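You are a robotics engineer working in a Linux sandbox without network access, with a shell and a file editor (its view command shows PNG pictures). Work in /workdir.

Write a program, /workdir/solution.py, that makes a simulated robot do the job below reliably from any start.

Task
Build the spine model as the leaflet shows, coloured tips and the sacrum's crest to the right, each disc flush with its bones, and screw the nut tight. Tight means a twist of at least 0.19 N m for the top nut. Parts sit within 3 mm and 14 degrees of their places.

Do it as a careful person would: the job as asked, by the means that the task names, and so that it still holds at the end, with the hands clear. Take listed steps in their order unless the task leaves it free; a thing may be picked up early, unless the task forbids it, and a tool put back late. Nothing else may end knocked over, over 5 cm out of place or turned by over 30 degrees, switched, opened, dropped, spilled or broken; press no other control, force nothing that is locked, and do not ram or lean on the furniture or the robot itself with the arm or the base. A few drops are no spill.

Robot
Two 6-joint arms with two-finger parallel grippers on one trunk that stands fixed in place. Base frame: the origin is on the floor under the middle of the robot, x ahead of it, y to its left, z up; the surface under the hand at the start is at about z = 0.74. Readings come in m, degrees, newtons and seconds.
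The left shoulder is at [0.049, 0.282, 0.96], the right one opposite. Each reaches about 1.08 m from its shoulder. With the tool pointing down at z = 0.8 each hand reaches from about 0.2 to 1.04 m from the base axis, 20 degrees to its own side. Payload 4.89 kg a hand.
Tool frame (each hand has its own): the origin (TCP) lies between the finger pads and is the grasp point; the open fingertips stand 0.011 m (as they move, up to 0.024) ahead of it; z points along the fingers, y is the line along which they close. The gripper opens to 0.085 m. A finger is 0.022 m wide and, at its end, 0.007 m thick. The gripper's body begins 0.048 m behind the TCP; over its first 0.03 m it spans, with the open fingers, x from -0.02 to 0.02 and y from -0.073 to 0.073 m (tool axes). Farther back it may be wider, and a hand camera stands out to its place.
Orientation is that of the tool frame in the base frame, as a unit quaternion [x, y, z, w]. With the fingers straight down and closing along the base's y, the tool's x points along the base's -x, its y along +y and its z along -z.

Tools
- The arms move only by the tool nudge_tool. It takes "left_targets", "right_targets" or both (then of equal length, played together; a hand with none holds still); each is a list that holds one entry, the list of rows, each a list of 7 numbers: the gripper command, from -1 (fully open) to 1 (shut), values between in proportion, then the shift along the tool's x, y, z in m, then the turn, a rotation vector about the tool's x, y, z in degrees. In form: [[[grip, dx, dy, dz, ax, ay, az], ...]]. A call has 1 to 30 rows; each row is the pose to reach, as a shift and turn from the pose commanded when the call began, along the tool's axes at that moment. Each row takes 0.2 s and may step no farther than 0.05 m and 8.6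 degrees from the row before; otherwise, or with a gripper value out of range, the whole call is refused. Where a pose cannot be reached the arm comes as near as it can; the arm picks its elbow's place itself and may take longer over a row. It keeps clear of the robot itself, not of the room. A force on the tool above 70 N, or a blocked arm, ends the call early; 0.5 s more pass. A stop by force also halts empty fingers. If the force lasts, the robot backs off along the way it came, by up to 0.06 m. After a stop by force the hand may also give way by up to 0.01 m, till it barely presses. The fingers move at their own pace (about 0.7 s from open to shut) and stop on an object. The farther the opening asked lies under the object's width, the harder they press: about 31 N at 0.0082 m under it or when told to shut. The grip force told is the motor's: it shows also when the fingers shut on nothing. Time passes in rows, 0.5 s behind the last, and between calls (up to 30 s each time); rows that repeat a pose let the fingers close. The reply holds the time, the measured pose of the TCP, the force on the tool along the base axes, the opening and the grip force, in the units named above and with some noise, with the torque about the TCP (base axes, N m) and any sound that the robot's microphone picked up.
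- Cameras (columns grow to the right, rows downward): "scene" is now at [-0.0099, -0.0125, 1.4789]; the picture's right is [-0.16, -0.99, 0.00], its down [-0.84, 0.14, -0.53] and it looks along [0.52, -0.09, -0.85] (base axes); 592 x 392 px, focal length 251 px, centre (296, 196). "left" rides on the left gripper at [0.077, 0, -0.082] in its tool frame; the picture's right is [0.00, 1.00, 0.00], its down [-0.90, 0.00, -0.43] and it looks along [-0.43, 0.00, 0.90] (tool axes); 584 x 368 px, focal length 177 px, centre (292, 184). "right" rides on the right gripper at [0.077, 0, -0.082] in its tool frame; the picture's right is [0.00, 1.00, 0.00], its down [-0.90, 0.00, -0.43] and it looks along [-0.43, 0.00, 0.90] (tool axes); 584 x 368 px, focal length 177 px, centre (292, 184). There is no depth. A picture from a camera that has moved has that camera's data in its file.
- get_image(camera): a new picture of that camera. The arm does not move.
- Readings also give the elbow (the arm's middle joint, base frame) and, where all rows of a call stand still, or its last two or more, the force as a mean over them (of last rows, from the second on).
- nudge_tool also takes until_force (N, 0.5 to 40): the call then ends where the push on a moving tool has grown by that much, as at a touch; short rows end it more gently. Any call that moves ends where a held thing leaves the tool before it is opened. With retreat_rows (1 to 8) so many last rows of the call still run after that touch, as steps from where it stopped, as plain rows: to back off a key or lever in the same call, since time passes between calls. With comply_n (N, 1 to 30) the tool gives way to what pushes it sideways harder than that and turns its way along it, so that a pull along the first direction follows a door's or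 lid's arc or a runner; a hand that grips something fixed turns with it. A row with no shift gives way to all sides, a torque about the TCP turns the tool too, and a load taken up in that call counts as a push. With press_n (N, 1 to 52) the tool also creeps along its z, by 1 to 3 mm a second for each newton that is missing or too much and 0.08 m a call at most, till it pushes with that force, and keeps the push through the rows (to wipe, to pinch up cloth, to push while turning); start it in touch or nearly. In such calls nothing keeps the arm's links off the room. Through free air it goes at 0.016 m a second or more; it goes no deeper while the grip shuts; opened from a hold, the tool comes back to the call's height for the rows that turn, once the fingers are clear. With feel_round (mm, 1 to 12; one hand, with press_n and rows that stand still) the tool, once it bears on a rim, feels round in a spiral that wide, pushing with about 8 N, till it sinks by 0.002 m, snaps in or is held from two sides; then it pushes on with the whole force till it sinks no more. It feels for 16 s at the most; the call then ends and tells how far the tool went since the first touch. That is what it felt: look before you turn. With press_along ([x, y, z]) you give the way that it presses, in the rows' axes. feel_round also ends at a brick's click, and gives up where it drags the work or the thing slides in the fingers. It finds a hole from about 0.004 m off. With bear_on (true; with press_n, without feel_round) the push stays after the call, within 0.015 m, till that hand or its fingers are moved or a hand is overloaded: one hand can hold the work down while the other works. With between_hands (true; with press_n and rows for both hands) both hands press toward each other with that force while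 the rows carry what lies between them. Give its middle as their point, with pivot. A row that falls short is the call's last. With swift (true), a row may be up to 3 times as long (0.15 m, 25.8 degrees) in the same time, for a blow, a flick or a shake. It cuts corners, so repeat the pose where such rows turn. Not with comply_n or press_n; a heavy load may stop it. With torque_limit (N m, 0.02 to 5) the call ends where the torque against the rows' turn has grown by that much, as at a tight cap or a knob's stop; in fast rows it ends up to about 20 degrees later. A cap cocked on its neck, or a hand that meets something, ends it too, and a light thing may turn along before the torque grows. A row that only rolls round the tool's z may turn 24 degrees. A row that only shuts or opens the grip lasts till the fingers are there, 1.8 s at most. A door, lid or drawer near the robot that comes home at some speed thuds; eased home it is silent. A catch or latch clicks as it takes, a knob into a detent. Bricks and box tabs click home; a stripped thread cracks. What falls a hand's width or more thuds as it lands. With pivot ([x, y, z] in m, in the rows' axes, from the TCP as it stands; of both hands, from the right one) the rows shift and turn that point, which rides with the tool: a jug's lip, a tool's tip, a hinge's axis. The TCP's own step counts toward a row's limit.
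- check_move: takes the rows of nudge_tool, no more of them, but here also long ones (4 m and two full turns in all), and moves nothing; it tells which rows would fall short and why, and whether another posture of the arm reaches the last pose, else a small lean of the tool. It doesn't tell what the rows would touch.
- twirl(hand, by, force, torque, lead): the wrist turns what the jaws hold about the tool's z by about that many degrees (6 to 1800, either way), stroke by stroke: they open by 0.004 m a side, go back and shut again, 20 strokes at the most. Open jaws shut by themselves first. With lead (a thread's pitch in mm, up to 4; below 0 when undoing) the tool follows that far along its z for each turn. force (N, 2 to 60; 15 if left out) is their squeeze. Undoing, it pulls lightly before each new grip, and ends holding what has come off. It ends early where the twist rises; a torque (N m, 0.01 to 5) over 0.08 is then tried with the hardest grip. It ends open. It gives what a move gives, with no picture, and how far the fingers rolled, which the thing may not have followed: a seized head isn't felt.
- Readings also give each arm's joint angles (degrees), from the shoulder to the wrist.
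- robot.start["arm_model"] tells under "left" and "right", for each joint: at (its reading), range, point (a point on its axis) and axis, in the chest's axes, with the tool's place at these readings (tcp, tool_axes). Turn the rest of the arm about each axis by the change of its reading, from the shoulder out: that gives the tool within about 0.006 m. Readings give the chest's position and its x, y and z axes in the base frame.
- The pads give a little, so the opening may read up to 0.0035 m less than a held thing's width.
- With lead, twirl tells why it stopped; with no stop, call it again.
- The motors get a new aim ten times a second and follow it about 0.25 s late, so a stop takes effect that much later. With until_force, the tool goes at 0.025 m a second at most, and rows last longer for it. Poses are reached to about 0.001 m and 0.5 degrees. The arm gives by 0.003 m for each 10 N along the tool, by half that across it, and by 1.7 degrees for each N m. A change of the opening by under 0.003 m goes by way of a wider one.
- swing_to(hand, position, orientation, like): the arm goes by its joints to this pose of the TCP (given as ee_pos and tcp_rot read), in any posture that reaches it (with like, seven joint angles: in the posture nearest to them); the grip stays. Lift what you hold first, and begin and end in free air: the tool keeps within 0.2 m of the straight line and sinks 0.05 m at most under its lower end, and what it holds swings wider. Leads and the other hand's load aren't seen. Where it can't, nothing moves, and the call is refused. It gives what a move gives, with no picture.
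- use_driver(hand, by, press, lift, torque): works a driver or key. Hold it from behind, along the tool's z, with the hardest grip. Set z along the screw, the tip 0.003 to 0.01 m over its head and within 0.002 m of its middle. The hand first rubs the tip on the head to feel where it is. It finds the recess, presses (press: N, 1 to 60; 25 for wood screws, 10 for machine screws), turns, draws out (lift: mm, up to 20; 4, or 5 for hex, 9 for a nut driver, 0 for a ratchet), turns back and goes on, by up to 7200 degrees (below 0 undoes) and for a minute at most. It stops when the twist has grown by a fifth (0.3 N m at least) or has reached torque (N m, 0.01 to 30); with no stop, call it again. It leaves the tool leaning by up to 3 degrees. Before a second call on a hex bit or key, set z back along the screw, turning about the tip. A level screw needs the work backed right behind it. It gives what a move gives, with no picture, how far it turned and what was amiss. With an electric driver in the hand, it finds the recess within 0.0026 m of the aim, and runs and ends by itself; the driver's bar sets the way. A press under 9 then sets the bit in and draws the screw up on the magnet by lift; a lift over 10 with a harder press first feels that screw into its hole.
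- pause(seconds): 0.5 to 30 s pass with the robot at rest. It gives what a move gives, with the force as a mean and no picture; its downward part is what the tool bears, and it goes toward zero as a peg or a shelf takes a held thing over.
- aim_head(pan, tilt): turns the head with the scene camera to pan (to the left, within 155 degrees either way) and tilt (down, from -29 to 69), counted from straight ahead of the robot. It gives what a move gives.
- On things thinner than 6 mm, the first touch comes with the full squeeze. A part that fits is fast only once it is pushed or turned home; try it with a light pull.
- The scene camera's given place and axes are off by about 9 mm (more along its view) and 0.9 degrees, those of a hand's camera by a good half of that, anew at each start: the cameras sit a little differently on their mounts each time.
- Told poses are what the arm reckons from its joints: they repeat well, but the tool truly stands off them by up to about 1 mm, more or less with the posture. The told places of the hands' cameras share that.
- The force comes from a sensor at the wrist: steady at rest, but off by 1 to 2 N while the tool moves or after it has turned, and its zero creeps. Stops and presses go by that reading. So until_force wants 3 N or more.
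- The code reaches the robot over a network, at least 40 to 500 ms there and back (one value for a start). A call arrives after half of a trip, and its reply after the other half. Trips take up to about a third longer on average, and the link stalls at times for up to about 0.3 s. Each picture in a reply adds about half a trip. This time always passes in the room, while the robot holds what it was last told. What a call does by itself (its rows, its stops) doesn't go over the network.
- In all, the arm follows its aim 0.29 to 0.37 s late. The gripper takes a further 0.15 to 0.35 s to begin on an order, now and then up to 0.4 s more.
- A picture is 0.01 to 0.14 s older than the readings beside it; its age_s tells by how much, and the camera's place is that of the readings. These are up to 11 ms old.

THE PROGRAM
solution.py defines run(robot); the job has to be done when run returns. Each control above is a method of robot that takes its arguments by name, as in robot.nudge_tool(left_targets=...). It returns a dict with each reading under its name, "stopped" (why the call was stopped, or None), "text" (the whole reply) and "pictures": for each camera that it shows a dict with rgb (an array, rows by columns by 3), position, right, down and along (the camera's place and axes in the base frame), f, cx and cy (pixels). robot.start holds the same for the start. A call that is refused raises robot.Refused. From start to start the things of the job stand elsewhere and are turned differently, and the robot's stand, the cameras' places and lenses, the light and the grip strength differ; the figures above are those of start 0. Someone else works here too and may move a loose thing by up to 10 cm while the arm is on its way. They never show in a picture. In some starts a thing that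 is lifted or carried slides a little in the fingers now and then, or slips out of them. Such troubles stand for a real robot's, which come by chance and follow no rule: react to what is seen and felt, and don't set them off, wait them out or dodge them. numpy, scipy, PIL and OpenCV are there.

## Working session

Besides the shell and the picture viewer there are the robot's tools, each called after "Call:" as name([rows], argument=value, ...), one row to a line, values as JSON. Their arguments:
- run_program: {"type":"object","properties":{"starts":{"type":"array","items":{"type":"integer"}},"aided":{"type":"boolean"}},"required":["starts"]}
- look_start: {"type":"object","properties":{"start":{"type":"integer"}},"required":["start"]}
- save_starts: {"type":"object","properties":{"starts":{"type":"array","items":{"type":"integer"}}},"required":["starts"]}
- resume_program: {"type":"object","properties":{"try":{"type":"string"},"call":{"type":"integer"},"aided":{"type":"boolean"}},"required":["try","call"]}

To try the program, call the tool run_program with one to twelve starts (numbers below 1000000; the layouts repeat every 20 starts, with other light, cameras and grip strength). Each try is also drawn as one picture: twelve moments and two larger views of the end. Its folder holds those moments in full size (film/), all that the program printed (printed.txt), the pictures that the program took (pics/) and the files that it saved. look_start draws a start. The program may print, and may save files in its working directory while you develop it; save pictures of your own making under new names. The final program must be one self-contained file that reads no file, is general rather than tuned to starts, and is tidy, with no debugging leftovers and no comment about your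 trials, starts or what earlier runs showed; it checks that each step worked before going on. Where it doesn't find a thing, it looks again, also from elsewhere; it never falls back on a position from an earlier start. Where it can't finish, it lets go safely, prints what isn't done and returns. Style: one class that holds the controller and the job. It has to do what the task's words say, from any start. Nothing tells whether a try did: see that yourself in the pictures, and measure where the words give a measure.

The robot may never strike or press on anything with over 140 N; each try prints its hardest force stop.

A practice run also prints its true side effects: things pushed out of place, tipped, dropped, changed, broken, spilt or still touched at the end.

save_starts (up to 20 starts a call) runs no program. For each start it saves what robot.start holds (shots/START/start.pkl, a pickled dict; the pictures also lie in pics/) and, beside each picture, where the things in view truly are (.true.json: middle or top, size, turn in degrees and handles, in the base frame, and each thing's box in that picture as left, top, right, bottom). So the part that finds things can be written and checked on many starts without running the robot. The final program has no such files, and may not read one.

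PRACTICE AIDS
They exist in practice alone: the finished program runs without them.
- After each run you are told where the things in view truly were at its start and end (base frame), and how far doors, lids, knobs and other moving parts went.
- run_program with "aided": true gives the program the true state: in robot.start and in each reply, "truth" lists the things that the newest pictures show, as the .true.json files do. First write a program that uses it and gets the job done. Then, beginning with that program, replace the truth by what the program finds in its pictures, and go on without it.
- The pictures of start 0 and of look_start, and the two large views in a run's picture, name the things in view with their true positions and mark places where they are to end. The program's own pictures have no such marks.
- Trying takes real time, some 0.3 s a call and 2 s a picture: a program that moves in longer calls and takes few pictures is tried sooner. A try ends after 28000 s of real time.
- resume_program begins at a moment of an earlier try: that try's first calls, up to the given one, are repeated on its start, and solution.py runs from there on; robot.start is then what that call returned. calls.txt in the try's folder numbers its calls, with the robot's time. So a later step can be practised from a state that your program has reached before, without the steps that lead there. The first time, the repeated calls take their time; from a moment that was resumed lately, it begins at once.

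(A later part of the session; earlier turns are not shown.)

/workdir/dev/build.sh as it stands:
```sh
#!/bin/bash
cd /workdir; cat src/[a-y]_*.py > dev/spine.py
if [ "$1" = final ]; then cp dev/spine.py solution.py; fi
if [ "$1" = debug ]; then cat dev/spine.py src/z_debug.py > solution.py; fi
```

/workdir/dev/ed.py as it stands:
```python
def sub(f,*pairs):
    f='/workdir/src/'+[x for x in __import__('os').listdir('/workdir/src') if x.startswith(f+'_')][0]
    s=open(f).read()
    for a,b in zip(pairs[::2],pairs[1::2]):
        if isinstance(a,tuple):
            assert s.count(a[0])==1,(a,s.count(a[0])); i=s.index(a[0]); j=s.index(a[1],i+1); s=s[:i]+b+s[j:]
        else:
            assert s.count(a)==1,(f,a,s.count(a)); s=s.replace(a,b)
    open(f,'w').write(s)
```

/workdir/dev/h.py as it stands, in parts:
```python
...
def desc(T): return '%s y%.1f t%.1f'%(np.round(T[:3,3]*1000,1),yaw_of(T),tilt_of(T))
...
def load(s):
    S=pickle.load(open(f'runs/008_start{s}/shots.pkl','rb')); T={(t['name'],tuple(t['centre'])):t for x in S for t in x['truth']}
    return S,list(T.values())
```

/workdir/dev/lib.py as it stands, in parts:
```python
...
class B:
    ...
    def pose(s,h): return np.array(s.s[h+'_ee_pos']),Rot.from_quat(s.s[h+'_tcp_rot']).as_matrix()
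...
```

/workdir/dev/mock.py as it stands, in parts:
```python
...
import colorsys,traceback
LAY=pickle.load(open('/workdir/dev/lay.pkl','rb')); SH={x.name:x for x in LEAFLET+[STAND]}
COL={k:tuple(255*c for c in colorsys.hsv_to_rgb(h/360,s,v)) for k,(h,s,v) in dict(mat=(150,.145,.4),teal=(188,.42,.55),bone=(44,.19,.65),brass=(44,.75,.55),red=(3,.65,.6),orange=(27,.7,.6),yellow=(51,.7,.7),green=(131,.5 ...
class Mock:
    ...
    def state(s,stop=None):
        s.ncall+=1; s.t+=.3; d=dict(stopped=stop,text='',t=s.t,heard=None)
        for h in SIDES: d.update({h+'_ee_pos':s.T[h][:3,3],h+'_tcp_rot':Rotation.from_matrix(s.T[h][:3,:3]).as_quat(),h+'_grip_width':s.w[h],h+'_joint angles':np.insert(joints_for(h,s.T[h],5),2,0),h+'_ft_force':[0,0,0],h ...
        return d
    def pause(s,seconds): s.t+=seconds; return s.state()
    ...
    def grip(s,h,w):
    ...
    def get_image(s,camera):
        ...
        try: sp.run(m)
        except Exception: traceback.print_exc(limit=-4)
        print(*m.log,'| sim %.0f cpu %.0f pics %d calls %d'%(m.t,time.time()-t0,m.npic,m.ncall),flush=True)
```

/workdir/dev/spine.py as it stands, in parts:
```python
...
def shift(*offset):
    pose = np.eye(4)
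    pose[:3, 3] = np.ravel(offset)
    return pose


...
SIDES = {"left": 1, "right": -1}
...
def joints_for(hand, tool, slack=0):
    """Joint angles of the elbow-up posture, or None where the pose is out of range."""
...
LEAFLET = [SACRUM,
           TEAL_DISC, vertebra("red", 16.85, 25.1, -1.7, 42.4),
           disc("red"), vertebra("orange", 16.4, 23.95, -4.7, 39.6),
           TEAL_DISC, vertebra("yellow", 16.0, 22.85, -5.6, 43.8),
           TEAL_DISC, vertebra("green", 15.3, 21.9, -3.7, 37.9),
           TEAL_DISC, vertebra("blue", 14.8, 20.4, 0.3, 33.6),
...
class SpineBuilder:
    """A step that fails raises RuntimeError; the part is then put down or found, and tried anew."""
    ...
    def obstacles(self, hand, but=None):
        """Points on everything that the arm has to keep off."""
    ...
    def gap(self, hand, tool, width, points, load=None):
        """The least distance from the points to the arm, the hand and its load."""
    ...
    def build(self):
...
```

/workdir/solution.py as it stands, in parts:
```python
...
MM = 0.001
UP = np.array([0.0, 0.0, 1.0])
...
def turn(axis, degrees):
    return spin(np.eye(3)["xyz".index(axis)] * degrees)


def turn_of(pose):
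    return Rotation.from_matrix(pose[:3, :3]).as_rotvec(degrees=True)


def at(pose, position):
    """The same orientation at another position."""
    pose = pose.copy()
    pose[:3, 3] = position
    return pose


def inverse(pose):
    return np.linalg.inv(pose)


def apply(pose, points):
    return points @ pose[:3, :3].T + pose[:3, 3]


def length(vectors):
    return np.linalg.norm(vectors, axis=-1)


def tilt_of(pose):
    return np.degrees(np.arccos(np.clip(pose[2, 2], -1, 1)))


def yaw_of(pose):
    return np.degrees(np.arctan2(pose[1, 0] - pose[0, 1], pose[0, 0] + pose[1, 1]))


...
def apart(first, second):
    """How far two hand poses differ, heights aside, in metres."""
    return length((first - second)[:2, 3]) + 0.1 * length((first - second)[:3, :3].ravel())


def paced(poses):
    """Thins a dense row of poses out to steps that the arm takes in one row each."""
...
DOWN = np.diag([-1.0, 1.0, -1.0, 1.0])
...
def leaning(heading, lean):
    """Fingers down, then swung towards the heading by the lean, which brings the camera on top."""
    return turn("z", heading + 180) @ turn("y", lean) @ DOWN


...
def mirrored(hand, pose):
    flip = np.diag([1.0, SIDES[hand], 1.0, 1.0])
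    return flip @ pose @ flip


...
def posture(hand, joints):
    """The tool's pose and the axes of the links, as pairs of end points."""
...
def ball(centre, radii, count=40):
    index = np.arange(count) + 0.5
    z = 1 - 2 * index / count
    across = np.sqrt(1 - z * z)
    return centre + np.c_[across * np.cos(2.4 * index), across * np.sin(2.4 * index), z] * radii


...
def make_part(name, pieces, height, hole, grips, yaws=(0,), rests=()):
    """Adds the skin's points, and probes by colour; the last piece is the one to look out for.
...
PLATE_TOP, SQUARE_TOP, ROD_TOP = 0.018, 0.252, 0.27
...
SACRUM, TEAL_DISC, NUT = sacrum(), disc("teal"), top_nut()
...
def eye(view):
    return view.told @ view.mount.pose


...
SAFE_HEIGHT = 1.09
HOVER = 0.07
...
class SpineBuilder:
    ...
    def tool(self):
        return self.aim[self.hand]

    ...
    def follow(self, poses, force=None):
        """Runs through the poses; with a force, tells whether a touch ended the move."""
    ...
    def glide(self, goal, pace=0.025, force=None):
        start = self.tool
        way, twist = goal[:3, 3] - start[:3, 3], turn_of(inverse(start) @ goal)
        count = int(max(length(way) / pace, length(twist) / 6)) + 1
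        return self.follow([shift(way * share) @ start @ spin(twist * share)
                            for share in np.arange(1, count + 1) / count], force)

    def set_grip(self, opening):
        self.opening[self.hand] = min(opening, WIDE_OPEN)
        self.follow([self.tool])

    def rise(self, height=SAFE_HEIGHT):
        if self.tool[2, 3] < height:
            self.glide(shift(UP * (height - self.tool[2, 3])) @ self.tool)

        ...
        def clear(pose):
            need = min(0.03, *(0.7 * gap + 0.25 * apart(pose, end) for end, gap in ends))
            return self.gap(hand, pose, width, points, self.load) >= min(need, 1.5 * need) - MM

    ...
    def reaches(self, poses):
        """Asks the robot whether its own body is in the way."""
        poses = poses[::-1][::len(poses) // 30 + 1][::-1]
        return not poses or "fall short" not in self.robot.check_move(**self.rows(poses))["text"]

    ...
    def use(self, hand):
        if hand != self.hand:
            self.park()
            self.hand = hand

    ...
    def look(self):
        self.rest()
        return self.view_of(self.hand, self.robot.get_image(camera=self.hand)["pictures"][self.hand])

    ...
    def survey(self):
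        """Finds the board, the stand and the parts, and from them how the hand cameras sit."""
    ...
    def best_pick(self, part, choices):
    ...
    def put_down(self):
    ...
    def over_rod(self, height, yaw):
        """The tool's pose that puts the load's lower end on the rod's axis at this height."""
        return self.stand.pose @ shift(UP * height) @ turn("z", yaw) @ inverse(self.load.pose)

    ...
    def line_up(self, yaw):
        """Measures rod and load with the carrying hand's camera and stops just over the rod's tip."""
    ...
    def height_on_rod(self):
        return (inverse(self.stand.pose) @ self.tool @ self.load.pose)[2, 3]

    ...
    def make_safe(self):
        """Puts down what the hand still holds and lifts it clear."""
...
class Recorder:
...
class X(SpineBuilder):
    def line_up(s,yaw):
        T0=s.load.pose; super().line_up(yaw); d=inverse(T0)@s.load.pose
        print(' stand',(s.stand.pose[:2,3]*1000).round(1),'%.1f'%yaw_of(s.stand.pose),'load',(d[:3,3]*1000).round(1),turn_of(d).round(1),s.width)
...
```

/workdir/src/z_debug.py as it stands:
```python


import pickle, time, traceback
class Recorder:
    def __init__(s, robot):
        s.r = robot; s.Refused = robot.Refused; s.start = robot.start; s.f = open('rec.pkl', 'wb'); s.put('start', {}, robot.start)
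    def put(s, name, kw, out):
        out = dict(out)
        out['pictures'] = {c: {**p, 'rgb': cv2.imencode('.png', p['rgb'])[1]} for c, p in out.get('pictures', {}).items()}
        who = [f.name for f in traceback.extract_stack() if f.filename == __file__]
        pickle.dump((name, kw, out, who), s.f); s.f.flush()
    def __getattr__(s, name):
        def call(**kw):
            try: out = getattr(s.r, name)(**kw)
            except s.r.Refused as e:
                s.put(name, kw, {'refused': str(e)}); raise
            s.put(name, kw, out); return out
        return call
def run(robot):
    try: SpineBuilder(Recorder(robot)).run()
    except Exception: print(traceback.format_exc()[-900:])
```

View /workdir/pics/m1.png

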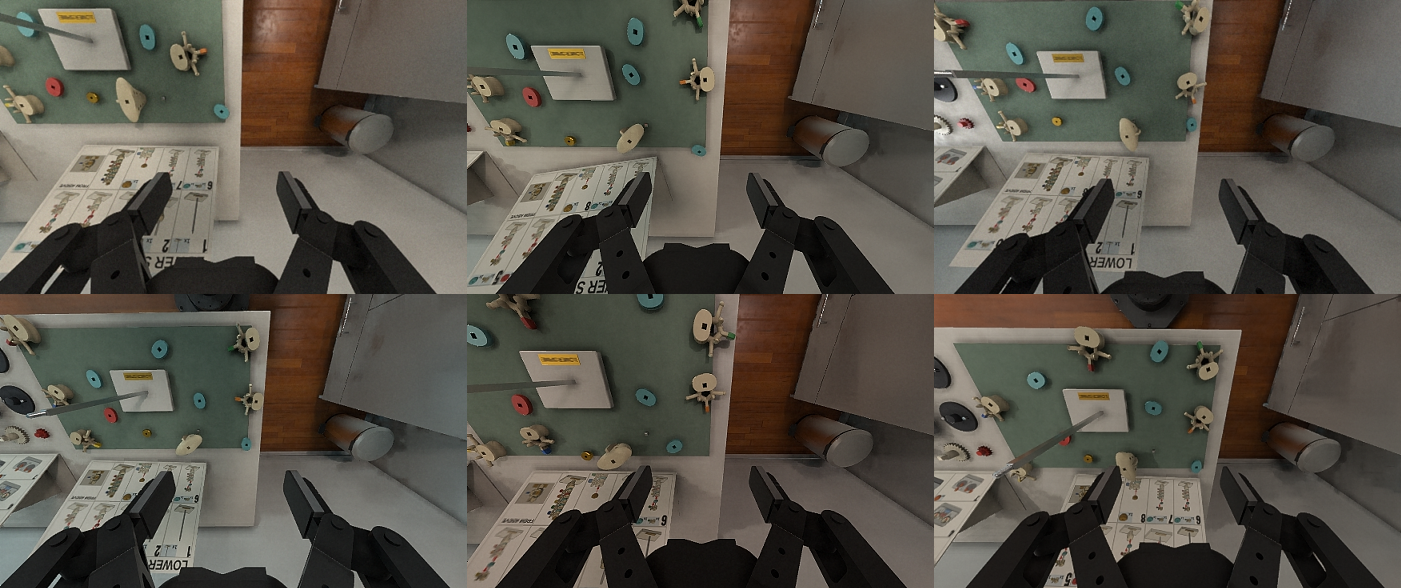

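```bash
cd /workdir/dev && cat > /tmp/b.py <<'E'
import sys; sys.path.insert(0,'/workdir/dev')
from mock import *
lay=int(sys.argv[1])
m=Mock(lay,lay); b=SpineBuilder(m)
tr=b.travel
def travel(g):
    try: tr(g)
    except RuntimeError:
        print('travel fail',b.hand,desc(b.tool),joints_for(b.hand,b.tool,5),desc(g),joints_for(b.hand,g,5),[f.name for f in traceback.extract_stack()][-3:-1]); raise
b.travel=travel
try: b.build()
except Exception as e: print(repr(e),b.hand,desc(b.tool),joints_for(b.hand,b.tool,5),b.failed)
sh=LEAFLET[len(b.stack)]
for p in b.loose:
    if p.shape is sh:
        print(desc(p.pose))
        for h in SIDES:
            pts=b.obstacles(h,but=p)
            for g in sh.grips[:8]:
                T=p.pose@g.tool; print(h,g.lean,[round(b.gap(h,shift(0,0,z)@T,g.width+.013,pts)*1000) for z in(0,.07,.2,.34)],end=' | ')
E
for l in 0 1; do OMP_NUM_THREADS=1 python /tmp/b.py $l & done; wait; OMP_NUM_THREADS=1 python /tmp/b.py 14
```

```text
LookupError('no hand can get at the orange vertebra') right [498.9 -63.  910.6] y-180.0 t140.0 [  34.446   18.292  127.583  180.571  111.295 -152.32 ] []
[744.8 -57.6 748.7] y2.0 t0.0
left 48 [-51, -52, -42, 33] | left 25 [-51, -40, 30, 139] | left 0 [-1, 33, 109, -1000] | left -20 [19, 60, -1000, -1000] | left 51 [-1000, -1000, -1000, -1000] | left 25 [-1000, -1000, -1000, -1000] | left 0 [-1, 24, 54, -1000] | left -25 [-51, -41, -1, 139] | right 48 [-51, -52, -11, 147] | right 25 [-54, -23, 30, 193] | right 0 [-26, 21, 115, 232] | right -20 [19, 69, 153, -1000] | right 51 [-1000, -1000, -1000, -1000] | right 25 [51, 71, -1000, -1000] | right 0 [-26, 21, 54, 233] | right -25 [-54, -23, -1, 194] | LookupError('no hand can get at the teal disc') right [ 465.4   53.  1008.6] y89.8 t140.0 [ 46.83   38.037  59.069  65.567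 115.998 -35.535] []
[620.9 215.7 748.8] y-41.2 t0.0
left 48 [-21, -48, -54, -52] | left 25 [-18, -46, -53, -46] | left 0 [5, -41, -42, 10] | left -25 [29, 26, -9, 43] | left 48 [-3, 26, 71, 64] | left 25 [24, 26, -9, 46] | left 0 [5, -41, -42, 10] | left -25 [-18, -46, -53, -46] | right 48 [-54, -54, -1, 131] | right 25 [-26, 10, 107, 223] | right 0 [16, 61, 126, -1000] | right -25 [-1000, -1000, -1000, -1000] | right 48 [-1000, -1000, -1000, -1000] | right 25 [-1000, -1000, -1000, -1000] | right 0 [16, 61, 138, -1000] | right -25 [-26, 10, 107, 223] | travel fail right [565.3 103.2 972.5] y89.9 t140.0 [ 44.212  57.366  29.811  56.797 117.38  -38.113] [ 546.6 -222.7  973.5] y-81.8 t132.0 [-13.001   9.31  112.527  99.998  46.135  59.96 ] ['advance', 'pick_up']
Trying again: no clear way for the arm.
AssertionError() right [565.3 103.2 972.5] y89.9 t140.0 [ 44.212  57.366  29.811  56.797 117.38  -38.113] []
[414.6 119.9 748.7] y-174.4 t29.8
left 48 [-5, 64, 54, 4] | left 25 [33, 72, 52, 7] | left 0 [32, 68, 51, 11] | left -25 [30, 31, -19, 8] | left 48 [34, 28, -47, -54] | left 25 [30, 31, -19, 16] | left 0 [32, 68, 51, 11] | left -25 [33, 72, 52, 7] | right 48 [2, 1, 25, 46] | right 25 [9, 21, 36, 47] | right 0 [32, 68, 82, 86] | right -25 [30, 150, 175, 171] | right 48 [34, 105, 153, 224] | right 25 [30, 150, 175, 171] | right 0 [32, 68, 82, 86] | right -25 [9, 21, 36, 47] | [ 545.1 -212.9  748.8] y8.2 t0.0
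left 48 [-1000, -1000, -1000, -1000] | left 25 [5, -29, -1000, -1000] | left 0 [-39, -43, -50, -6] | left -25 [-44, -37, -49, -36] | left 48 [-55, -46, -50, -48] | left 25 [-44, -37, -49, -36] | left 0 [-39, -43, -50, -6] | left -25 [5, -29, -1000, -1000] | right 48 [212, 219, 261, 328] | right 25 [93, 121, 231, 306] | right 0 [57, 98, 173, 268] | right -25 [16, 26, 109, 220] | right 48 [-55, -11, 43, 161] | right 25 [16, 34, 109, 220] | right 0 [90, 111, 173, 268] | right -25 [94, 171, 231, 306] | 
```

```bash
cd /workdir/dev && cat > /tmp/e.py <<'E'
import sys; sys.path.insert(0,'/workdir/dev')
from ed import sub
sub('b','def link_gap(','''def lifted(hand, pose, height):
    """The pose raised straight towards a height, as far as the arm reaches."""
    while pose[2, 3] < height - MM:
        higher = shift(UP * min(0.02, height - pose[2, 3])) @ pose
        if joints_for(hand, higher) is None:
            break
        pose = higher
    return pose


def sweep(hand, start, goal, straight):
    """Poses at evenly changing joint angles, if wanted with their positions on the straight line."""
    joints = [joints_for(hand, pose, slack=180) for pose in (start, goal)]
    poses = np.array([posture(hand, angles)[0] for angles in np.linspace(*joints, 80)])
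    if straight:
        poses[:, :3, 3] = np.linspace(start[:3, 3], goal[:3, 3], 80)
    return poses


@lru_cache(None)
def parked_arm(hand):
    """Points round the arm that waits while the other one works."""
    links = posture(hand, joints_for(hand, PARKED[hand]))[1]
    centres = [*np.linspace(links[:, 0], links[:, 1], 8).reshape(-1, 3), PARKED[hand][:3, 3] + UP * 0.06]
    return np.concatenate([ball(centre, 0.09) for centre in centres])


def link_gap(''',
'WIDE_OPEN = 0.085\n','PARKED = {"left": at(DOWN, [0.53, 0.58, 1.15]), "right": at(DOWN, [0.45, -0.72, 1.15])}\nWIDE_OPEN = 0.085\n')
sub('e',('    def rise(','    def travel('),'''    def rise(self, height=SAFE_HEIGHT):
        self.glide(lifted(self.hand, self.tool, height))

    def routes(self, goal):
        """Ways to the goal, from the direct one to ones that rise, go round and come down again."""
        hand, start = self.hand, self.tool
        for detour, height, straight in product(DETOURS, (0, 0.9, 0.98, 1.06, 1.12, 1.2), (True, False)):
            stops = [lifted(hand, start, height), *(mirrored(hand, at(DOWN, place)) for place in detour),
                     lifted(hand, goal, height)]
            legs = [np.linspace(start, stops[0], 40), *(sweep(hand, *ends, straight) for ends in zip(stops, stops[1:])),
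                    np.linspace(stops[-1], goal, 40)]
            yield [pose for leg in legs for pose in paced(leg)]

''',
'SAFE_HEIGHT = 1.09','DETOURS = [[], [(0.45, 0.2, 1.15)], [(0.32, 0.3, 1.05)], [(0.55, 0.45, 1.2)]]\nSAFE_HEIGHT = 1.09',
'self.travel(at(DOWN, [0.38, 0.6 * SIDES[self.hand], 1.12]))','self.travel(PARKED[self.hand])',
('        other = "left" if hand','        clouds += [apply(thing.pose'),'        clouds = [parked_arm("left" if hand == "right" else "right")]\n',
'if stop or short else chunk[-1]','if stop else chunk[-1]',
'for step in (0.06, 0.13, 0.2, 0.27)]','for step in (0.06, 0.13)]',
'def lookouts(self, hand, above):','def lookouts(self, hand, above, width, points):',
('            poses = [shift(to_tip','    def line_up('),'''            poses = (shift(to_tip + to_tip[2] * (aside * side * across + back * ahead - UP)) @ above
                     for aside, back in ((0.6, 0.5), (0.35, 0.55), (0.6, 0.3)))
            yield from islice((pose for pose in poses if self.gap(hand, pose, width, points) > 0.01), 1)

''',
('        for pose in sorted(self.lookouts','            views.append(self.look())\n        stand ='),'''        poses = self.lookouts(self.hand, self.over_rod(ROD_TOP + 0.018, yaw), self.width, self.obstacles(self.hand))
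        for pose in sorted(poses, key=lambda pose: apart(pose, self.tool)):
            self.travel(pose)
''','self.lookouts(hand, shift(UP * top) @ seated)','self.lookouts(hand, shift(UP * top) @ seated, width, points)',
('    def make_safe(','    def build('),'''    def make_safe(self):
        """Puts down what the hand still holds and lifts it clear."""
        if self.load and self.width > self.load.width / 2:
            self.put_down()
        else:
            self.load = None
            self.set_grip(max(self.opening[self.hand], self.width + 0.012, 0.03))
            self.rise(min(self.tool[2, 3] + HOVER, SAFE_HEIGHT))

''')
sub('a','import product','import islice, product')
E
python /tmp/e.py; cat > /tmp/x.py <<'E'

OFF={'red':22,'ora':19,'yel':18,'gre':20,'blu':24,'mod':8,'rod':12}
class X(SpineBuilder):
    def truth(s):
        return s.robot.get_image(camera=s.hand)['truth']
    def near(s,p):
        return min(s.truth(),key=lambda t:length(np.array(t['centre'])-p))
    def trial(s,part,g,label,soft):
        pick=s.best_pick(part,[(h,g,0) for h in SIDES])
        if pick.cost==np.inf: print(label,'n/a'); return True
        s.use(pick.hand); s.opening[s.hand]=pick.opening; s.travel(shift(UP*HOVER)@pick.tool); s.glide(pick.tool,.008)
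        s.set_grip(g.width-soft*MM if soft else 0); W=[s.width]; f=s.state[s.hand+'_finger_force']; fz=s.state[s.hand+'_ft_force'][2]
        s.glide(shift(UP*.012)@pick.tool,.004); W.append(s.width); c=apply(part.pose,part.shape.boxes[0].mean(0)); t0=s.near(c)
        for k in range(2):
            s.follow([shift(0,0,.012+.012*(i%4 in(1,2)))@pick.tool for i in range(20)]); s.state=s.robot.pause(seconds=3); W.append(s.width)
        t=s.near(c)
        s.glide(pick.tool,.002,force=4); s.set_grip(pick.opening); s.glide(shift(UP*HOVER)@pick.tool)
        e=s.near(c)
        print(label,soft,'f%.0f'%f,*['%.1f'%(w*1000) for w in W],'tilt',t0['tilt'],t['tilt'],'yaw %.0f'%((t['yaw']-yaw_of(part.pose)+90)%180-90),'dz %.0f %.0f'%((t0['centre'][2]-e['centre'][2])*1000-12,(t['centre'][2]-e['centre'][2])*1000-12))
        if e['tilt']>3: return False
        part.pose=shift(*e['centre'][:2],part.pose[2,3])@turn('z',e['yaw'])@shift(-OFF.get(e['name'][:3],0)*MM,0,0)
        return True
    def build(s):
        s.survey()
        P=lambda sh:min((p for p in s.loose if p.shape is sh),key=lambda p:tilt_of(p.pose))
        def rolled(g,a): c=shift(g.centre); g.tool=c@turn('y',-a)@inverse(c)@g.tool; return g
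        T=[]
        for hd in(90,-90):
            T+=[(SACRUM,grip([7.5,0,40],50,hd,48,12),'A%d'%hd,3),(SACRUM,grip([7.5,0,44],50,hd,48,9),'A2 %d'%hd,0),(SACRUM,rolled(grip([8,0,40],48.5,hd,48,12),5.5),'B%d'%hd,0)]
        T+=[(SACRUM,grip([2.6,20,52],38,90,25,9),'D',4),(SACRUM,grip([2.6,-20,52],38,90,48,9),'D48',0),(SACRUM,grip([2.6,20,52],38,-90,48,9),'D-48',0)]
        T+=[(SACRUM,grip([36,0,40],7,180,0,16),'C0',0),(SACRUM,grip([35,0,40],7,180,25,12),'C25',0),(SACRUM,grip([31,0,40],7,180,48,6),'C48',0)]
        for sh in(LEAFLET[2],LEAFLET[3]):
            for k in(0,2,4,5): T+=[(sh,sh.grips[k],sh.name+str(k),soft) for soft in((0,4) if k in(0,4) else (0,))]
        bad=[]
        for sh,g,l,soft in T:
            if sh.name in bad: continue
            try:
                if not s.trial(P(sh),g,l,soft): bad.append(sh.name)
            except RuntimeError as e: print(l,e); s.rise()
def run(robot):
    try: X(Recorder(robot)).run()
    except Exception: print(traceback.format_exc()[-900:])
E
./build.sh debug; cat /tmp/x.py >> ../solution.py; sed -i 's/except Exception: traceback.print_exc(limit=-4)/except Exception: print([(f.name,f.lineno) for f in traceback.extract_tb(sys.exc_info()[2])][-6:],repr(sys.exc_info()[1]))/' mock.py; (OMP_NUM_THREADS=1 nohup python mock.py $(seq 0 19) > /tmp/mock1.log 2>&1 &) ; sleep 60; cat /tmp/mock1.log
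```

```text
(no output)
```

Call:
run_program(starts=[3,0], aided=true)

```text
start 3: the program ran to its end; ended at 719 s after 352 calls; force stops 0; side effects: none; picture: runs/011_start3/film.png
truly, at the start (base frame, m): model sacrum middle [0.604, 0.082, 0.779], turned -136.0 degrees; spinal disc middle [0.386, 0.125, 0.754], turned -107.0 degrees; red-tipped vertebra middle [0.342, -0.308, 0.764], turned 65.0 degrees; spinal disc middle [0.515, -0.16, 0.754], turned -100.0 degrees; orange-tipped vertebra middle [0.477, 0.251, 0.764], turned -85.0 degrees; spinal disc middle [0.412, -0.139, 0.754], turned 81.0 degrees; yellow-tipped vertebra middle [0.609, -0.266, 0.764], turned -24.0 degrees; spinal disc middle [0.465, 0.1, 0.754], turned -60.0 degrees; green-tipped vertebra middle [0.343, 0.245, 0.764], turned 25.0 degrees; spinal disc middle [0.663, 0.256, 0.751], turned -45.0 degrees; blue-tipped vertebra middle [0.49, -0.264, 0.764], turned -90.0 degrees; top nut middle [0.63, -0.106, 0.756], turned -163.0 degrees; idler gear middle [0.595, -0.41, 0.75], turned -90.0 degrees; kneading disc middle [0.488, -0.425, 0.751], turned -90.0 degrees; drive gear middle [0.6, -0.5, 0.761], turned -90.0 degrees; spine leaflet middle [0.817, -0.064, 0.873], turned -80.0 degrees
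truly, at the end (base frame, m): model sacrum middle [0.619, 0.094, 0.779], turned -135.0 degrees; spinal disc middle [0.386, 0.125, 0.754], turned -107.0 degrees; red-tipped vertebra middle [0.342, -0.309, 0.764], turned 64.0 degrees; spinal disc middle [0.515, -0.16, 0.754], turned -100.0 degrees; orange-tipped vertebra middle [0.477, 0.251, 0.764], turned -85.0 degrees; spinal disc middle [0.412, -0.139, 0.754], turned 81.0 degrees; yellow-tipped vertebra middle [0.609, -0.266, 0.764], turned -24.0 degrees; spinal disc middle [0.465, 0.1, 0.754], turned -60.0 degrees; green-tipped vertebra middle [0.343, 0.245, 0.764], turned 25.0 degrees; spinal disc middle [0.663, 0.256, 0.751], turned -45.0 degrees; blue-tipped vertebra middle [0.49, -0.264, 0.764], turned -90.0 degrees; top nut middle [0.63, -0.106, 0.756], turned -163.0 degrees; machine housing middle [0.461, -0.61, 0.765], turned -90.0 degrees; massage knob middle [0.341, -0.64, 0.753], turned 90.0 degrees; drive gear middle [0.6, -0.68, 0.761], turned -90.0 degrees; massage knob middle [0.341, -0.58, 0.753], turned 90.0 degrees
A90 3 f9 50.0 50.0 50.0 50.0 tilt 0 0 yaw 0 dz 0 0
A2 90 0 f41 48.3 48.3 48.3 48.3 tilt 5 5 yaw -1 dz 0 0
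B90 0 f40 47.9 47.9 47.9 47.9 tilt 1 1 yaw 0 dz -1 0
A-90 3 f12 50.4 50.0 50.0 50.0 tilt 0 0 yaw 0 dz 0 0
A2 -90 0 f40 47.9 47.9 47.9 47.9 tilt 5 5 yaw 0 dz 0 1
B-90 0 f41 50.0 50.0 50.0 50.0 tilt 0 0 yaw 0 dz 0 0
D 4 f14 38.1 38.1 37.4 37.4 tilt 2 3 yaw 1 dz 0 0
D48 0 f40 37.1 37.1 37.1 37.1 tilt 1 1 yaw -1 dz 0 0
D-48 n/a
C0 0 f40 7.3 7.3 7.3 6.6 tilt 0 0 yaw 0 dz 0 0
C25 n/a
C48 n/a
red vertebra0 n/a
red vertebra0 n/a
red vertebra2 0 f41 50.8 50.8 50.8 50.8 tilt 1 1 yaw -0 dz 1 0
red vertebra4 0 f40 50.8 50.8 50.8 50.8 tilt 0 0 yaw 0 dz 0 1
red vertebra4 4 f12 50.8 50.8 50.8 50.8 tilt 0 3 yaw -1 dz 1 0
red vertebra5 0 f40 50.8 50.8 50.8 50.8 tilt 1 1 yaw 0 dz 1 1
red disc0 0 f41 32.9 32.9 32.9 32.9 tilt 0 0 yaw -1 dz 0 0
red disc0 4 f14 32.9 32.9 32.9 32.9 tilt 0 0 yaw 0 dz 0 0
red disc2 0 f40 32.9 32.9 32.9 32.9 tilt 0 0 yaw 0 dz 0 0
red disc4 0 f40 32.9 32.9 32.9 32.9 tilt 0 0 yaw 0 dz 0 0
red disc4 4 f12 32.9 32.9 32.9 32.9 tilt 0 0 yaw 0 dz 0 0
red disc5 0 f41 32.9 32.9 32.9 32.9 tilt 0 0 yaw 0 dz 0 0
The spine model is built and its nut is tight.

start 0: the program ran to its end; ended at 597 s after 262 calls; force stops 0; side effects: none; picture: runs/011_start0/film.png
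truly, at the start (base frame, m): model sacrum middle [0.587, -0.004, 0.779], turned -90.0 degrees; spinal disc middle [0.371, -0.045, 0.754], turned -163.0 degrees; red-tipped vertebra middle [0.351, -0.328, 0.764], turned -170.0 degrees; spinal disc middle [0.558, -0.206, 0.754], turned -123.0 degrees; orange-tipped vertebra middle [0.491, 0.149, 0.764], turned 104.0 degrees; spinal disc middle [0.434, -0.197, 0.754], turned 50.0 degrees; yellow-tipped vertebra middle [0.6, -0.308, 0.764], turned -90.0 degrees; spinal disc middle [0.457, 0.058, 0.754], turned -94.0 degrees; green-tipped vertebra middle [0.339, 0.141, 0.764], turned 75.0 degrees; spinal disc middle [0.621, 0.216, 0.754], turned 139.0 degrees; blue-tipped vertebra middle [0.49, -0.314, 0.764], turned -90.0 degrees; top nut middle [0.583, -0.116, 0.756], turned -169.0 degrees; idler gear middle [0.595, -0.46, 0.75], turned -90.0 degrees; drive gear middle [0.6, -0.55, 0.761], turned -90.0 degrees; machine leaflet middle [0.769, -0.66, 0.873], turned -90.0 degrees; kneading disc middle [0.488, -0.475, 0.751], turned -90.0 degrees
truly, at the end (base frame, m): model sacrum middle [0.589, 0.006, 0.779], turned -87.0 degrees; spinal disc middle [0.371, -0.045, 0.754], turned -163.0 degrees; red-tipped vertebra middle [0.351, -0.33, 0.764], turned -170.0 degrees; spinal disc middle [0.557, -0.206, 0.754], turned -123.0 degrees; orange-tipped vertebra middle [0.491, 0.149, 0.764], turned 104.0 degrees; spinal disc middle [0.434, -0.197, 0.754], turned 50.0 degrees; yellow-tipped vertebra middle [0.6, -0.308, 0.764], turned -90.0 degrees; spinal disc middle [0.457, 0.058, 0.754], turned -94.0 degrees; green-tipped vertebra middle [0.339, 0.141, 0.764], turned 75.0 degrees; spinal disc middle [0.621, 0.216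, 0.754], turned 139.0 degrees; blue-tipped vertebra middle [0.49, -0.314, 0.764], turned -90.0 degrees; top nut middle [0.583, -0.116, 0.756], turned -168.0 degrees; machine housing middle [0.461, -0.66, 0.765], turned -90.0 degrees; massage knob middle [0.341, -0.69, 0.753], turned 90.0 degrees; massage knob middle [0.341, -0.63, 0.753], turned 90.0 degrees; drive gear middle [0.6, -0.73, 0.761], turned -90.0 degrees
A90 n/a
A2 90 n/a
B90 0 f30 48.0 48.0 48.0 48.0 tilt 0 0 yaw 1 dz 0 0
A-90 n/a
A2 -90 n/a
B-90 n/a
D 4 f12 38.4 37.9 37.6 37.6 tilt 4 5 yaw -1 dz -1 -1
D48 n/a
D-48 n/a
C0 0 f31 7.2 7.2 7.2 7.2 tilt 0 0 yaw 1 dz 0 0
C25 0 f31 7.2 6.7 6.7 6.7 tilt 0 0 yaw 0 dz 0 0
C48 0 f30 7.2 7.2 6.7 6.7 tilt 0 0 yaw 0 dz 0 0
red vertebra0 0 f31 50.8 50.8 50.8 50.8 tilt 0 0 yaw -0 dz 0 0
red vertebra0 4 f11 50.8 50.8 50.8 50.8 tilt 0 0 yaw 0 dz 0 1
red vertebra2 0 f31 50.8 50.8 50.8 50.8 tilt 0 0 yaw 0 dz 0 0
red vertebra4 n/a
red vertebra4 n/a
red vertebra5 n/a
red disc0 0 f31 32.9 32.9 32.9 32.9 tilt 0 0 yaw 1 dz 0 0
red disc0 n/a
red disc2 0 f31 32.9 32.9 32.9 32.9 tilt 0 0 yaw 0 dz 0 0
red disc4 0 f31 32.9 32.9 32.9 32.9 tilt 0 0 yaw 0 dz 0 0
red disc4 4 f11 32.9 32.9 32.9 32.9 tilt 0 0 yaw 0 dz 0 0
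red disc5 0 f31 32.9 32.9 32.9 32.9 tilt 0 0 yaw 0 dz 0 0
The spine model is built and its nut is tight.
```

```bash
grep -v "is built" /tmp/mock1.log | sed 's/^.*| sim/sim/' | cut -c1-200 | paste -s -d' '
```

```text
--- 0 sim 809 cpu 59 pics 107 calls 376 --- 1 sim 846 cpu 45 pics 107 calls 383 --- 2 sim 805 cpu 41 pics 97 calls 352 --- 3 Not done, as no hand can get at the teal disc. Still to fit: teal disc, blue vertebra, top nut. sim 572 cpu 44 pics 76 calls 278 --- 4 sim 815 cpu 51 pics 102 calls 364 --- 5 sim 803 cpu 46 pics 97 calls 354 --- 6 sim 831 cpu 43 pics 102 calls 368 --- 7 sim 779 cpu 38 pics 97 calls 346 --- 8 sim 812 cpu 44 pics 102 calls 364 --- 9 sim 782 cpu 42 pics 102 calls 356 --- 10 sim 740 cpu 39 pics 102 calls 347 --- 11 sim 762 cpu 45 pics 97 calls 341 --- 12 sim 824 cpu 45 pics 102 calls 367 --- 13 sim 827 cpu 47 pics 107 calls 378 --- 14 sim 784 cpu 37 pics 97 calls 351 --- 15 sim 797 cpu 40 pics 97 calls 350 --- 16 sim 813 cpu 46 pics 102 calls 365 --- 17 sim 790 cpu 42 pics 97 calls 349 --- 18 sim 880 cpu 49 pics 107 calls 391 --- 19 sim 859 cpu 48 pics 107 calls 387
```

```bash
cd /workdir/dev && cat > /tmp/e.py <<'E'
import sys; sys.path.insert(0,'/workdir/dev')
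from ed import sub
sub('b','def grip(centre, width, heading, lean, depth, off=0.0, cost=0.0):','def grip(centre, width, heading, lean, depth, off=0.0, cost=0.0, slope=0.0):',
'shift(np.array(centre) * MM) @ leaning(heading, lean)','shift(np.array(centre) * MM) @ turn("y", -slope) @ leaning(heading, lean)',
('    grips = [grip([7.5, 0, 40 if','    return make_part("sacrum"'),'''    grips = [grip([8, 0, 40], 48, heading, lean, 12, slope=5)
             for heading, lean in product((90, -90), (48, 25, 0, -25))]
    grips += [grip([x, 0, 40], 7, 180, lean, depth, cost=2)
              for x, lean, depth in [(31, 48, 6), (35, 25, 12), (36, 0, 16)]]
''')
sub('e','np.degrees(np.arcsin(tool[2, 1].clip(-1, 1)))','np.degrees(tool[2, 1] - grasp.tool[2, 1])')
E
python /tmp/e.py; cat > /tmp/x.py <<'E'

class X(SpineBuilder):
    def line_up(s,yaw):
        T0=s.load.pose; super().line_up(yaw); d=inverse(T0)@s.load.pose
        print(' stand',(s.stand.pose[:2,3]*1000).round(1),'%.1f'%yaw_of(s.stand.pose),'load',(d[:3,3]*1000).round(1),turn_of(d).round(1),s.width)
    def poke(s,yaw,x,y,t):
        o=shift(x*MM,y*MM,0); s.glide(o@s.over_rod(ROD_TOP+.004,yaw+t),.005)
        hit=s.glide(o@s.over_rod(SQUARE_TOP-.0075,yaw+t),.001,force=4); h=s.height_on_rod()*1000
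        s.glide(o@s.over_rod(ROD_TOP+.004,yaw+t),.005)
        print('%g:%s'%(x+y+t,'%.0f'%h if hit else 'ok'),end=' '); return hit and h>264
    def thread(s,yaw):
        print(s.load.shape.name,s.hand,'lean %.0f'%tilt_of(s.over_rod(0,yaw)@DOWN))
        for k,vals in enumerate([(0.8,1.6,2.4,3.2),(.8,1.6,2.4,3.2),(3,6,10)]):
            s.line_up(yaw)
            if k==0: s.poke(yaw,0,0,0)
            for sg in(1,-1):
                for v in vals:
                    if s.poke(yaw,*(np.eye(3)[k]*v*sg)): break
            print()
        try: super().thread(yaw)
        except RuntimeError as e: raise LookupError(e)
        if len(s.stack)==3: raise LookupError('end')
def run(robot):
    try: X(Recorder(robot)).run()
    except Exception: print(traceback.format_exc()[-900:])
E
./build.sh debug; cat /tmp/x.py >> ../solution.py; OMP_NUM_THREADS=1 python /tmp/b.py 3
```

```text
LookupError('no hand can get at the teal disc') left [ 465.   103.3 1008.7] y90.0 t140.0 [  3.797  -3.322 123.279 123.129  50.105  94.938] []
[660.4 254.8 746.4] y-44.1 t18.0
left 48 [-6, 12, 68, 247] | left 25 [-8, 9, 64, 237] | left 0 [-22, 0, 32, 127] | left -25 [-27, -48, 19, 123] | left 48 [-9, -11, -3, 128] | left 25 [-27, -48, 5, 175] | left 0 [-22, -11, 38, 212] | left -25 [-8, 9, 64, 237] | right 48 [-1000, -1000, -1000, -1000] | right 25 [-8, 9, 64, -1000] | right 0 [-1000, -1000, -1000, -1000] | right -25 [-1000, -1000, -1000, -1000] | right 48 [-1000, -1000, -1000, -1000] | right 25 [-1000, -1000, -1000, -1000] | right 0 [-1000, -1000, -1000, -1000] | right -25 [-8, 9, 64, -1000] | 
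```

Call:
run_program(starts=[0,9,3], aided=true)

```text
start 0: the program ran to its end; ended at 957 s after 479 calls; force stops 0; side effects: none; picture: runs/012_start0/film.png
truly, at the start (base frame, m): model sacrum middle [0.587, -0.004, 0.779], turned -90.0 degrees; spinal disc middle [0.371, -0.045, 0.754], turned -163.0 degrees; red-tipped vertebra middle [0.351, -0.328, 0.764], turned -170.0 degrees; spinal disc middle [0.558, -0.206, 0.754], turned -123.0 degrees; orange-tipped vertebra middle [0.491, 0.149, 0.764], turned 104.0 degrees; spinal disc middle [0.434, -0.197, 0.754], turned 50.0 degrees; yellow-tipped vertebra middle [0.6, -0.308, 0.764], turned -90.0 degrees; spinal disc middle [0.457, 0.058, 0.754], turned -94.0 degrees; green-tipped vertebra middle [0.339, 0.141, 0.764], turned 75.0 degrees; spinal disc middle [0.621, 0.216, 0.754], turned 139.0 degrees; blue-tipped vertebra middle [0.49, -0.314, 0.764], turned -90.0 degrees; top nut middle [0.583, -0.116, 0.756], turned -169.0 degrees; idler gear middle [0.595, -0.46, 0.75], turned -90.0 degrees; drive gear middle [0.6, -0.55, 0.761], turned -90.0 degrees; machine leaflet middle [0.769, -0.66, 0.873], turned -90.0 degrees; kneading disc middle [0.488, -0.475, 0.751], turned -90.0 degrees
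truly, at the end (base frame, m): model sacrum middle [0.465, -0.072, 0.797], turned -90.0 degrees; spinal disc middle [0.371, -0.045, 0.754], turned -163.0 degrees; red-tipped vertebra middle [0.355, -0.256, 0.764], turned 90.0 degrees; spinal disc middle [0.558, -0.206, 0.754], turned -123.0 degrees; orange-tipped vertebra middle [0.491, 0.149, 0.764], turned 104.0 degrees; spinal disc middle [0.465, -0.063, 0.832], turned 91.0 degrees; yellow-tipped vertebra middle [0.6, -0.308, 0.764], turned -90.0 degrees; spinal disc middle [0.457, 0.058, 0.754], turned -94.0 degrees; green-tipped vertebra middle [0.339, 0.141, 0.764], turned 75.0 degrees; spinal disc middle [0.621, 0.216, 0.754], turned 139.0 degrees; blue-tipped vertebra middle [0.49, -0.314, 0.764], turned -90.0 degrees; top nut middle [0.583, -0.116, 0.756], turned -169.0 degrees; machine housing middle [0.461, -0.66, 0.765], turned -90.0 degrees; massage knob middle [0.341, -0.69, 0.753], turned 90.0 degrees; massage knob middle [0.341, -0.63, 0.753], turned 90.0 degrees; drive gear middle [0.6, -0.73, 0.761], turned -90.0 degrees
sacrum right lean 48
 stand [464.7 -63.5] -90.1 load [-0.4  0.1 -0.3] [-0.  -0.   0.4] 0.0067
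0:ok 0.8:251 1.6:266 -0.8:250 -1.6:ok -2.4:251 -3.2:267 
 stand [464.8 -63.3] -90.0 load [ 0.1  0.5 -0.1] [ 0.2 -0.1 -0.5] 0.0067
0.8:ok 1.6:266 -0.8:251 -1.6:249 -2.4:267 
 stand [464.9 -63.5] -90.0 load [ 0.2 -0.1  0.1] [-0.  0.  0.] 0.0067
3:ok 6:251 10:251 -3:250 -6:251 -10:251 
 stand [465.1 -63.5] -90.1 load [ 0.2 -0.2  0.1] [ 0.  -0.1  0.1] 0.0067
teal disc right lean 48
 stand [465.5 -63.4] -90.1 load [ 1.   0.2 -0.1] [-0.1  0.  -0.9] 0.0329
0:ok 0.8:252 1.6:267 -0.8:ok -1.6:252 -2.4:268 
 stand [465.5 -63.5] -89.9 load [-0.1 -0.2  0. ] [-0.1  0.   0.2] 0.0329
0.8:251 1.6:268 -0.8:ok -1.6:251 -2.4:268 
 stand [465.4 -63.6] -90.0 load [-0.5  0.2 -0. ] [-0.1 -0.   0.1] 0.0329
3:ok 6:251 10:251 -3:ok -6:251 -10:252 
 stand [465.4 -63.6] -89.8 load [ 0.3  0.2 -0.1] [-0.1  0.  -0. ] 0.0329
red vertebra right lean 48
 stand [465.  -63.5] -89.8 load [0.2 0.2 0.7] [-0.  -0.8 -0. ] 0.0508
0:ok 0.8:ok 1.6:250 2.4:266 -0.8:250 -1.6:267 
 stand [465.  -63.5] -89.8 load [0.4 0.1 0.1] [ 0.  -0.6 -0.1] 0.0508
0.8:250 1.6:267 -0.8:251 -1.6:266 
 stand [465.3 -63.4] -89.8 load [ 0.2  0.2 -0.4] [-0.  -0.3  0.1] 0.0508
3:250 6:250 10:250 -3:251 -6:250 -10:250 
 stand [465.1 -63.4] -89.8 load [-0.1 -0.1 -0.2] [-0.  -0.1 -0.1] 0.0508
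 stand [465.  -63.3] -89.8 load [ 0.1 -0.4  0.1] [ 0.  -0.1  0.1] 0.0508
 stand [465.2 -63.4] -89.8 load [-0.4  0.1  0.2] [-0.1 -0.2 -0.2] 0.0508
 stand [465.1 -63.5] -89.8 load [0.1 0.3 0. ] [0.  0.2 0.1] 0.0508
Not done, as the red vertebra does not go on the rod. Still to fit: red vertebra, red disc, orange vertebra, teal disc, yellow vertebra, teal disc, green vertebra, teal disc, blue vertebra, top nut.

start 9: the program ran to its end; ended at 894 s after 531 calls; force stops 0; side effects: none; picture: runs/012_start9/film.png
truly, at the start (base frame, m): model sacrum middle [0.612, 0.014, 0.779], turned 100.0 degrees; spinal disc middle [0.349, -0.048, 0.754], turned 48.0 degrees; red-tipped vertebra middle [0.362, -0.38, 0.764], turned 102.0 degrees; spinal disc middle [0.484, -0.265, 0.754], turned 151.0 degrees; orange-tipped vertebra middle [0.497, 0.177, 0.764], turned 25.0 degrees; spinal disc middle [0.415, -0.26, 0.754], turned -80.0 degrees; yellow-tipped vertebra middle [0.6, -0.358, 0.764], turned -90.0 degrees; spinal disc middle [0.465, 0.0, 0.754], turned -60.0 degrees; green-tipped vertebra middle [0.345, 0.17, 0.767], turned -117.0 degrees; spinal disc middle [0.597, 0.19, 0.75], turned -73.0 degrees; blue-tipped vertebra middle [0.49, -0.364, 0.764], turned -90.0 degrees; top nut middle [0.584, -0.211, 0.756], turned 46.0 degrees; idler gear middle [0.595, -0.51, 0.75], turned -90.0 degrees; spine leaflet middle [0.804, -0.161, 0.873], turned -93.0 degrees; rod stand middle [0.465, -0.125, 0.884], turned -90.0 degrees; kneading disc middle [0.488, -0.525, 0.751], turned -90.0 degrees
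truly, at the end (base frame, m): model sacrum middle [0.464, -0.121, 0.797], turned -90.0 degrees; spinal disc middle [0.349, -0.048, 0.754], turned 48.0 degrees; red-tipped vertebra middle [0.465, -0.135, 0.852], turned -90.0 degrees; spinal disc middle [0.484, -0.265, 0.754], turned 151.0 degrees; orange-tipped vertebra middle [0.497, 0.177, 0.764], turned 25.0 degrees; spinal disc middle [0.465, -0.113, 0.832], turned -90.0 degrees; yellow-tipped vertebra middle [0.6, -0.358, 0.764], turned -90.0 degrees; spinal disc middle [0.465, 0.0, 0.754], turned -60.0 degrees; green-tipped vertebra middle [0.345, 0.171, 0.767], turned -118.0 degrees; spinal disc middle [0.597, 0.19, 0.75], turned -73.0 degrees; blue-tipped vertebra middle [0.49, -0.364, 0.764], turned -90.0 degrees; top nut middle [0.584, -0.211, 0.756], turned 46.0 degrees; machine housing middle [0.461, -0.71, 0.765], turned -90.0 degrees; massage knob middle [0.341, -0.74, 0.753], turned 90.0 degrees; massage knob middle [0.341, -0.68, 0.753], turned 90.0 degrees; gear motor middle [0.59, -0.69, 0.76], turned -90.0 degrees
Trying again: the hand met something on its way down to the sacrum.
sacrum right lean 48
 stand [ 464.7 -113.5] -90.2 load [ 1.1  0.7 -0.7] [ 0.6 -0.3 -0. ] 0.0481
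0:249 0.8:249 1.6:ok 2.4:ok 3.2:249 -0.8:249 -1.6:266 
 stand [ 464.6 -113.5] -90.1 load [ 0.3  0.1 -0.1] [ 0.2 -0.2 -0.1] 0.0481
0.8:249 1.6:265 -0.8:249 -1.6:265 
 stand [ 464.8 -113.5] -90.2 load [-0.2 -0.  -0.1] [ 0.1 -0.2 -0. ] 0.0481
3:265 -3:249 -6:250 -10:258 
 stand [ 464.7 -113.6] -90.1 load [0.3 0.4 0.2] [ 0.1 -0.1  0. ] 0.0481
teal disc right lean 48
 stand [ 464.9 -113.9] -90.0 load [0.5 0.  0.1] [ 0.  -0.  -0.9] 0.0327
0:ok 0.8:ok 1.6:251 2.4:267 -0.8:ok -1.6:251 -2.4:268 
 stand [ 465.  -113.9] -90.1 load [-0.3 -0.1 -0.5] [ 0.  -0.  -0.7] 0.0327
0.8:251 1.6:267 -0.8:ok -1.6:250 -2.4:267 
 stand [ 465.  -113.9] -90.1 load [0.4 0.2 0.5] [0.  0.  0.7] 0.0327
3:251 6:251 10:251 -3:251 -6:250 -10:251 
 stand [ 465.  -113.8] -90.2 load [ 0.1  0.2 -0.4] [ 0.  -0.  -0.1] 0.0327
red vertebra right lean 51
 stand [ 464.4 -113.8] -90.2 load [ 1.2 -0.7 -1. ] [-0.1  0.4  0.3] 0.0508
0:ok 0.8:250 1.6:266 -0.8:ok -1.6:ok -2.4:250 -3.2:268 
 stand [ 464.6 -114.4] -90.2 load [ 0.1 -0.2  0.4] [-0.1  0.1 -0.1] 0.0508
0.8:ok 1.6:250 2.4:267 -0.8:251 -1.6:268 
 stand [ 464.5 -114.2] -90.2 load [ 0.2  0.4 -0.1] [-0.1  0.1  0. ] 0.0508
3:250 6:251 10:251 -3:251 -6:251 -10:251 
 stand [ 464.7 -114. ] -90.1 load [-0.2 -0.3  0.3] [-0.1  0.1  0.1] 0.0508
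Not done, as end. Still to fit: red disc, orange vertebra, teal disc, yellow vertebra, teal disc, green vertebra, teal disc, blue vertebra, top nut.

start 3: the program ran to its end; ended at 304 s after 185 calls; force stops 0; side effects: none; picture: runs/012_start3/film.png
truly, at the start (base frame, m): model sacrum middle [0.604, 0.082, 0.779], turned -136.0 degrees; spinal disc middle [0.386, 0.125, 0.754], turned -107.0 degrees; red-tipped vertebra middle [0.342, -0.308, 0.764], turned 65.0 degrees; spinal disc middle [0.515, -0.16, 0.754], turned -100.0 degrees; orange-tipped vertebra middle [0.477, 0.251, 0.764], turned -85.0 degrees; spinal disc middle [0.412, -0.139, 0.754], turned 81.0 degrees; yellow-tipped vertebra middle [0.609, -0.266, 0.764], turned -24.0 degrees; spinal disc middle [0.465, 0.1, 0.754], turned -60.0 degrees; green-tipped vertebra middle [0.343, 0.245, 0.764], turned 25.0 degrees; spinal disc middle [0.663, 0.256, 0.751], turned -45.0 degrees; blue-tipped vertebra middle [0.49, -0.264, 0.764], turned -90.0 degrees; top nut middle [0.63, -0.106, 0.756], turned -163.0 degrees; idler gear middle [0.595, -0.41, 0.75], turned -90.0 degrees; kneading disc middle [0.488, -0.425, 0.751], turned -90.0 degrees; drive gear middle [0.6, -0.5, 0.761], turned -90.0 degrees; spine leaflet middle [0.817, -0.064, 0.873], turned -80.0 degrees
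truly, at the end (base frame, m): model sacrum middle [0.637, 0.057, 0.771], turned -91.0 degrees; spinal disc middle [0.386, 0.125, 0.754], turned -107.0 degrees; red-tipped vertebra middle [0.342, -0.308, 0.764], turned 65.0 degrees; spinal disc middle [0.515, -0.16, 0.754], turned -100.0 degrees; orange-tipped vertebra middle [0.477, 0.251, 0.764], turned -85.0 degrees; spinal disc middle [0.412, -0.139, 0.754], turned 81.0 degrees; yellow-tipped vertebra middle [0.608, -0.266, 0.764], turned -24.0 degrees; spinal disc middle [0.465, 0.1, 0.754], turned -60.0 degrees; green-tipped vertebra middle [0.343, 0.245, 0.764], turned 25.0 degrees; spinal disc middle [0.663, 0.256, 0.751], turned -45.0 degrees; blue-tipped vertebra middle [0.49, -0.264, 0.764], turned -90.0 degrees; top nut middle [0.63, -0.106, 0.756], turned -163.0 degrees; machine housing middle [0.461, -0.61, 0.765], turned -90.0 degrees; massage knob middle [0.341, -0.64, 0.753], turned 90.0 degrees; drive gear middle [0.6, -0.68, 0.761], turned -90.0 degrees; massage knob middle [0.341, -0.58, 0.753], turned 90.0 degrees
sacrum left lean 48
 stand [464.  -14.5] -90.0 load [ 0.2  0.  -0.7] [ 0.5 -0.1 -0.1] 0.0479
0:264 0.8:249 1.6:248 2.4:ok 3.2:248 -0.8:250 -1.6:267 
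 stand [464.  -14.6] -90.1 load [ 0.  0. -0.] [ 0.3 -0.1  0.1] 0.0479
0.8:250 1.6:265 -0.8:265 
 stand [463.9 -14.4] -90.1 load [ 0.4  0.  -0.2] [ 0.1 -0.1 -0.1] 0.0479
3:250 6:265 -3:265 
 stand [463.9 -14.5] -90.1 load [-0.   0.3 -0. ] [ 0.1 -0.2  0. ] 0.0479
Not done, as the sacrum cannot be made out between the fingers. Still to fit: sacrum, teal disc, red vertebra, red disc, orange vertebra, teal disc, yellow vertebra, teal disc, green vertebra, teal disc, blue vertebra, top nut.
```

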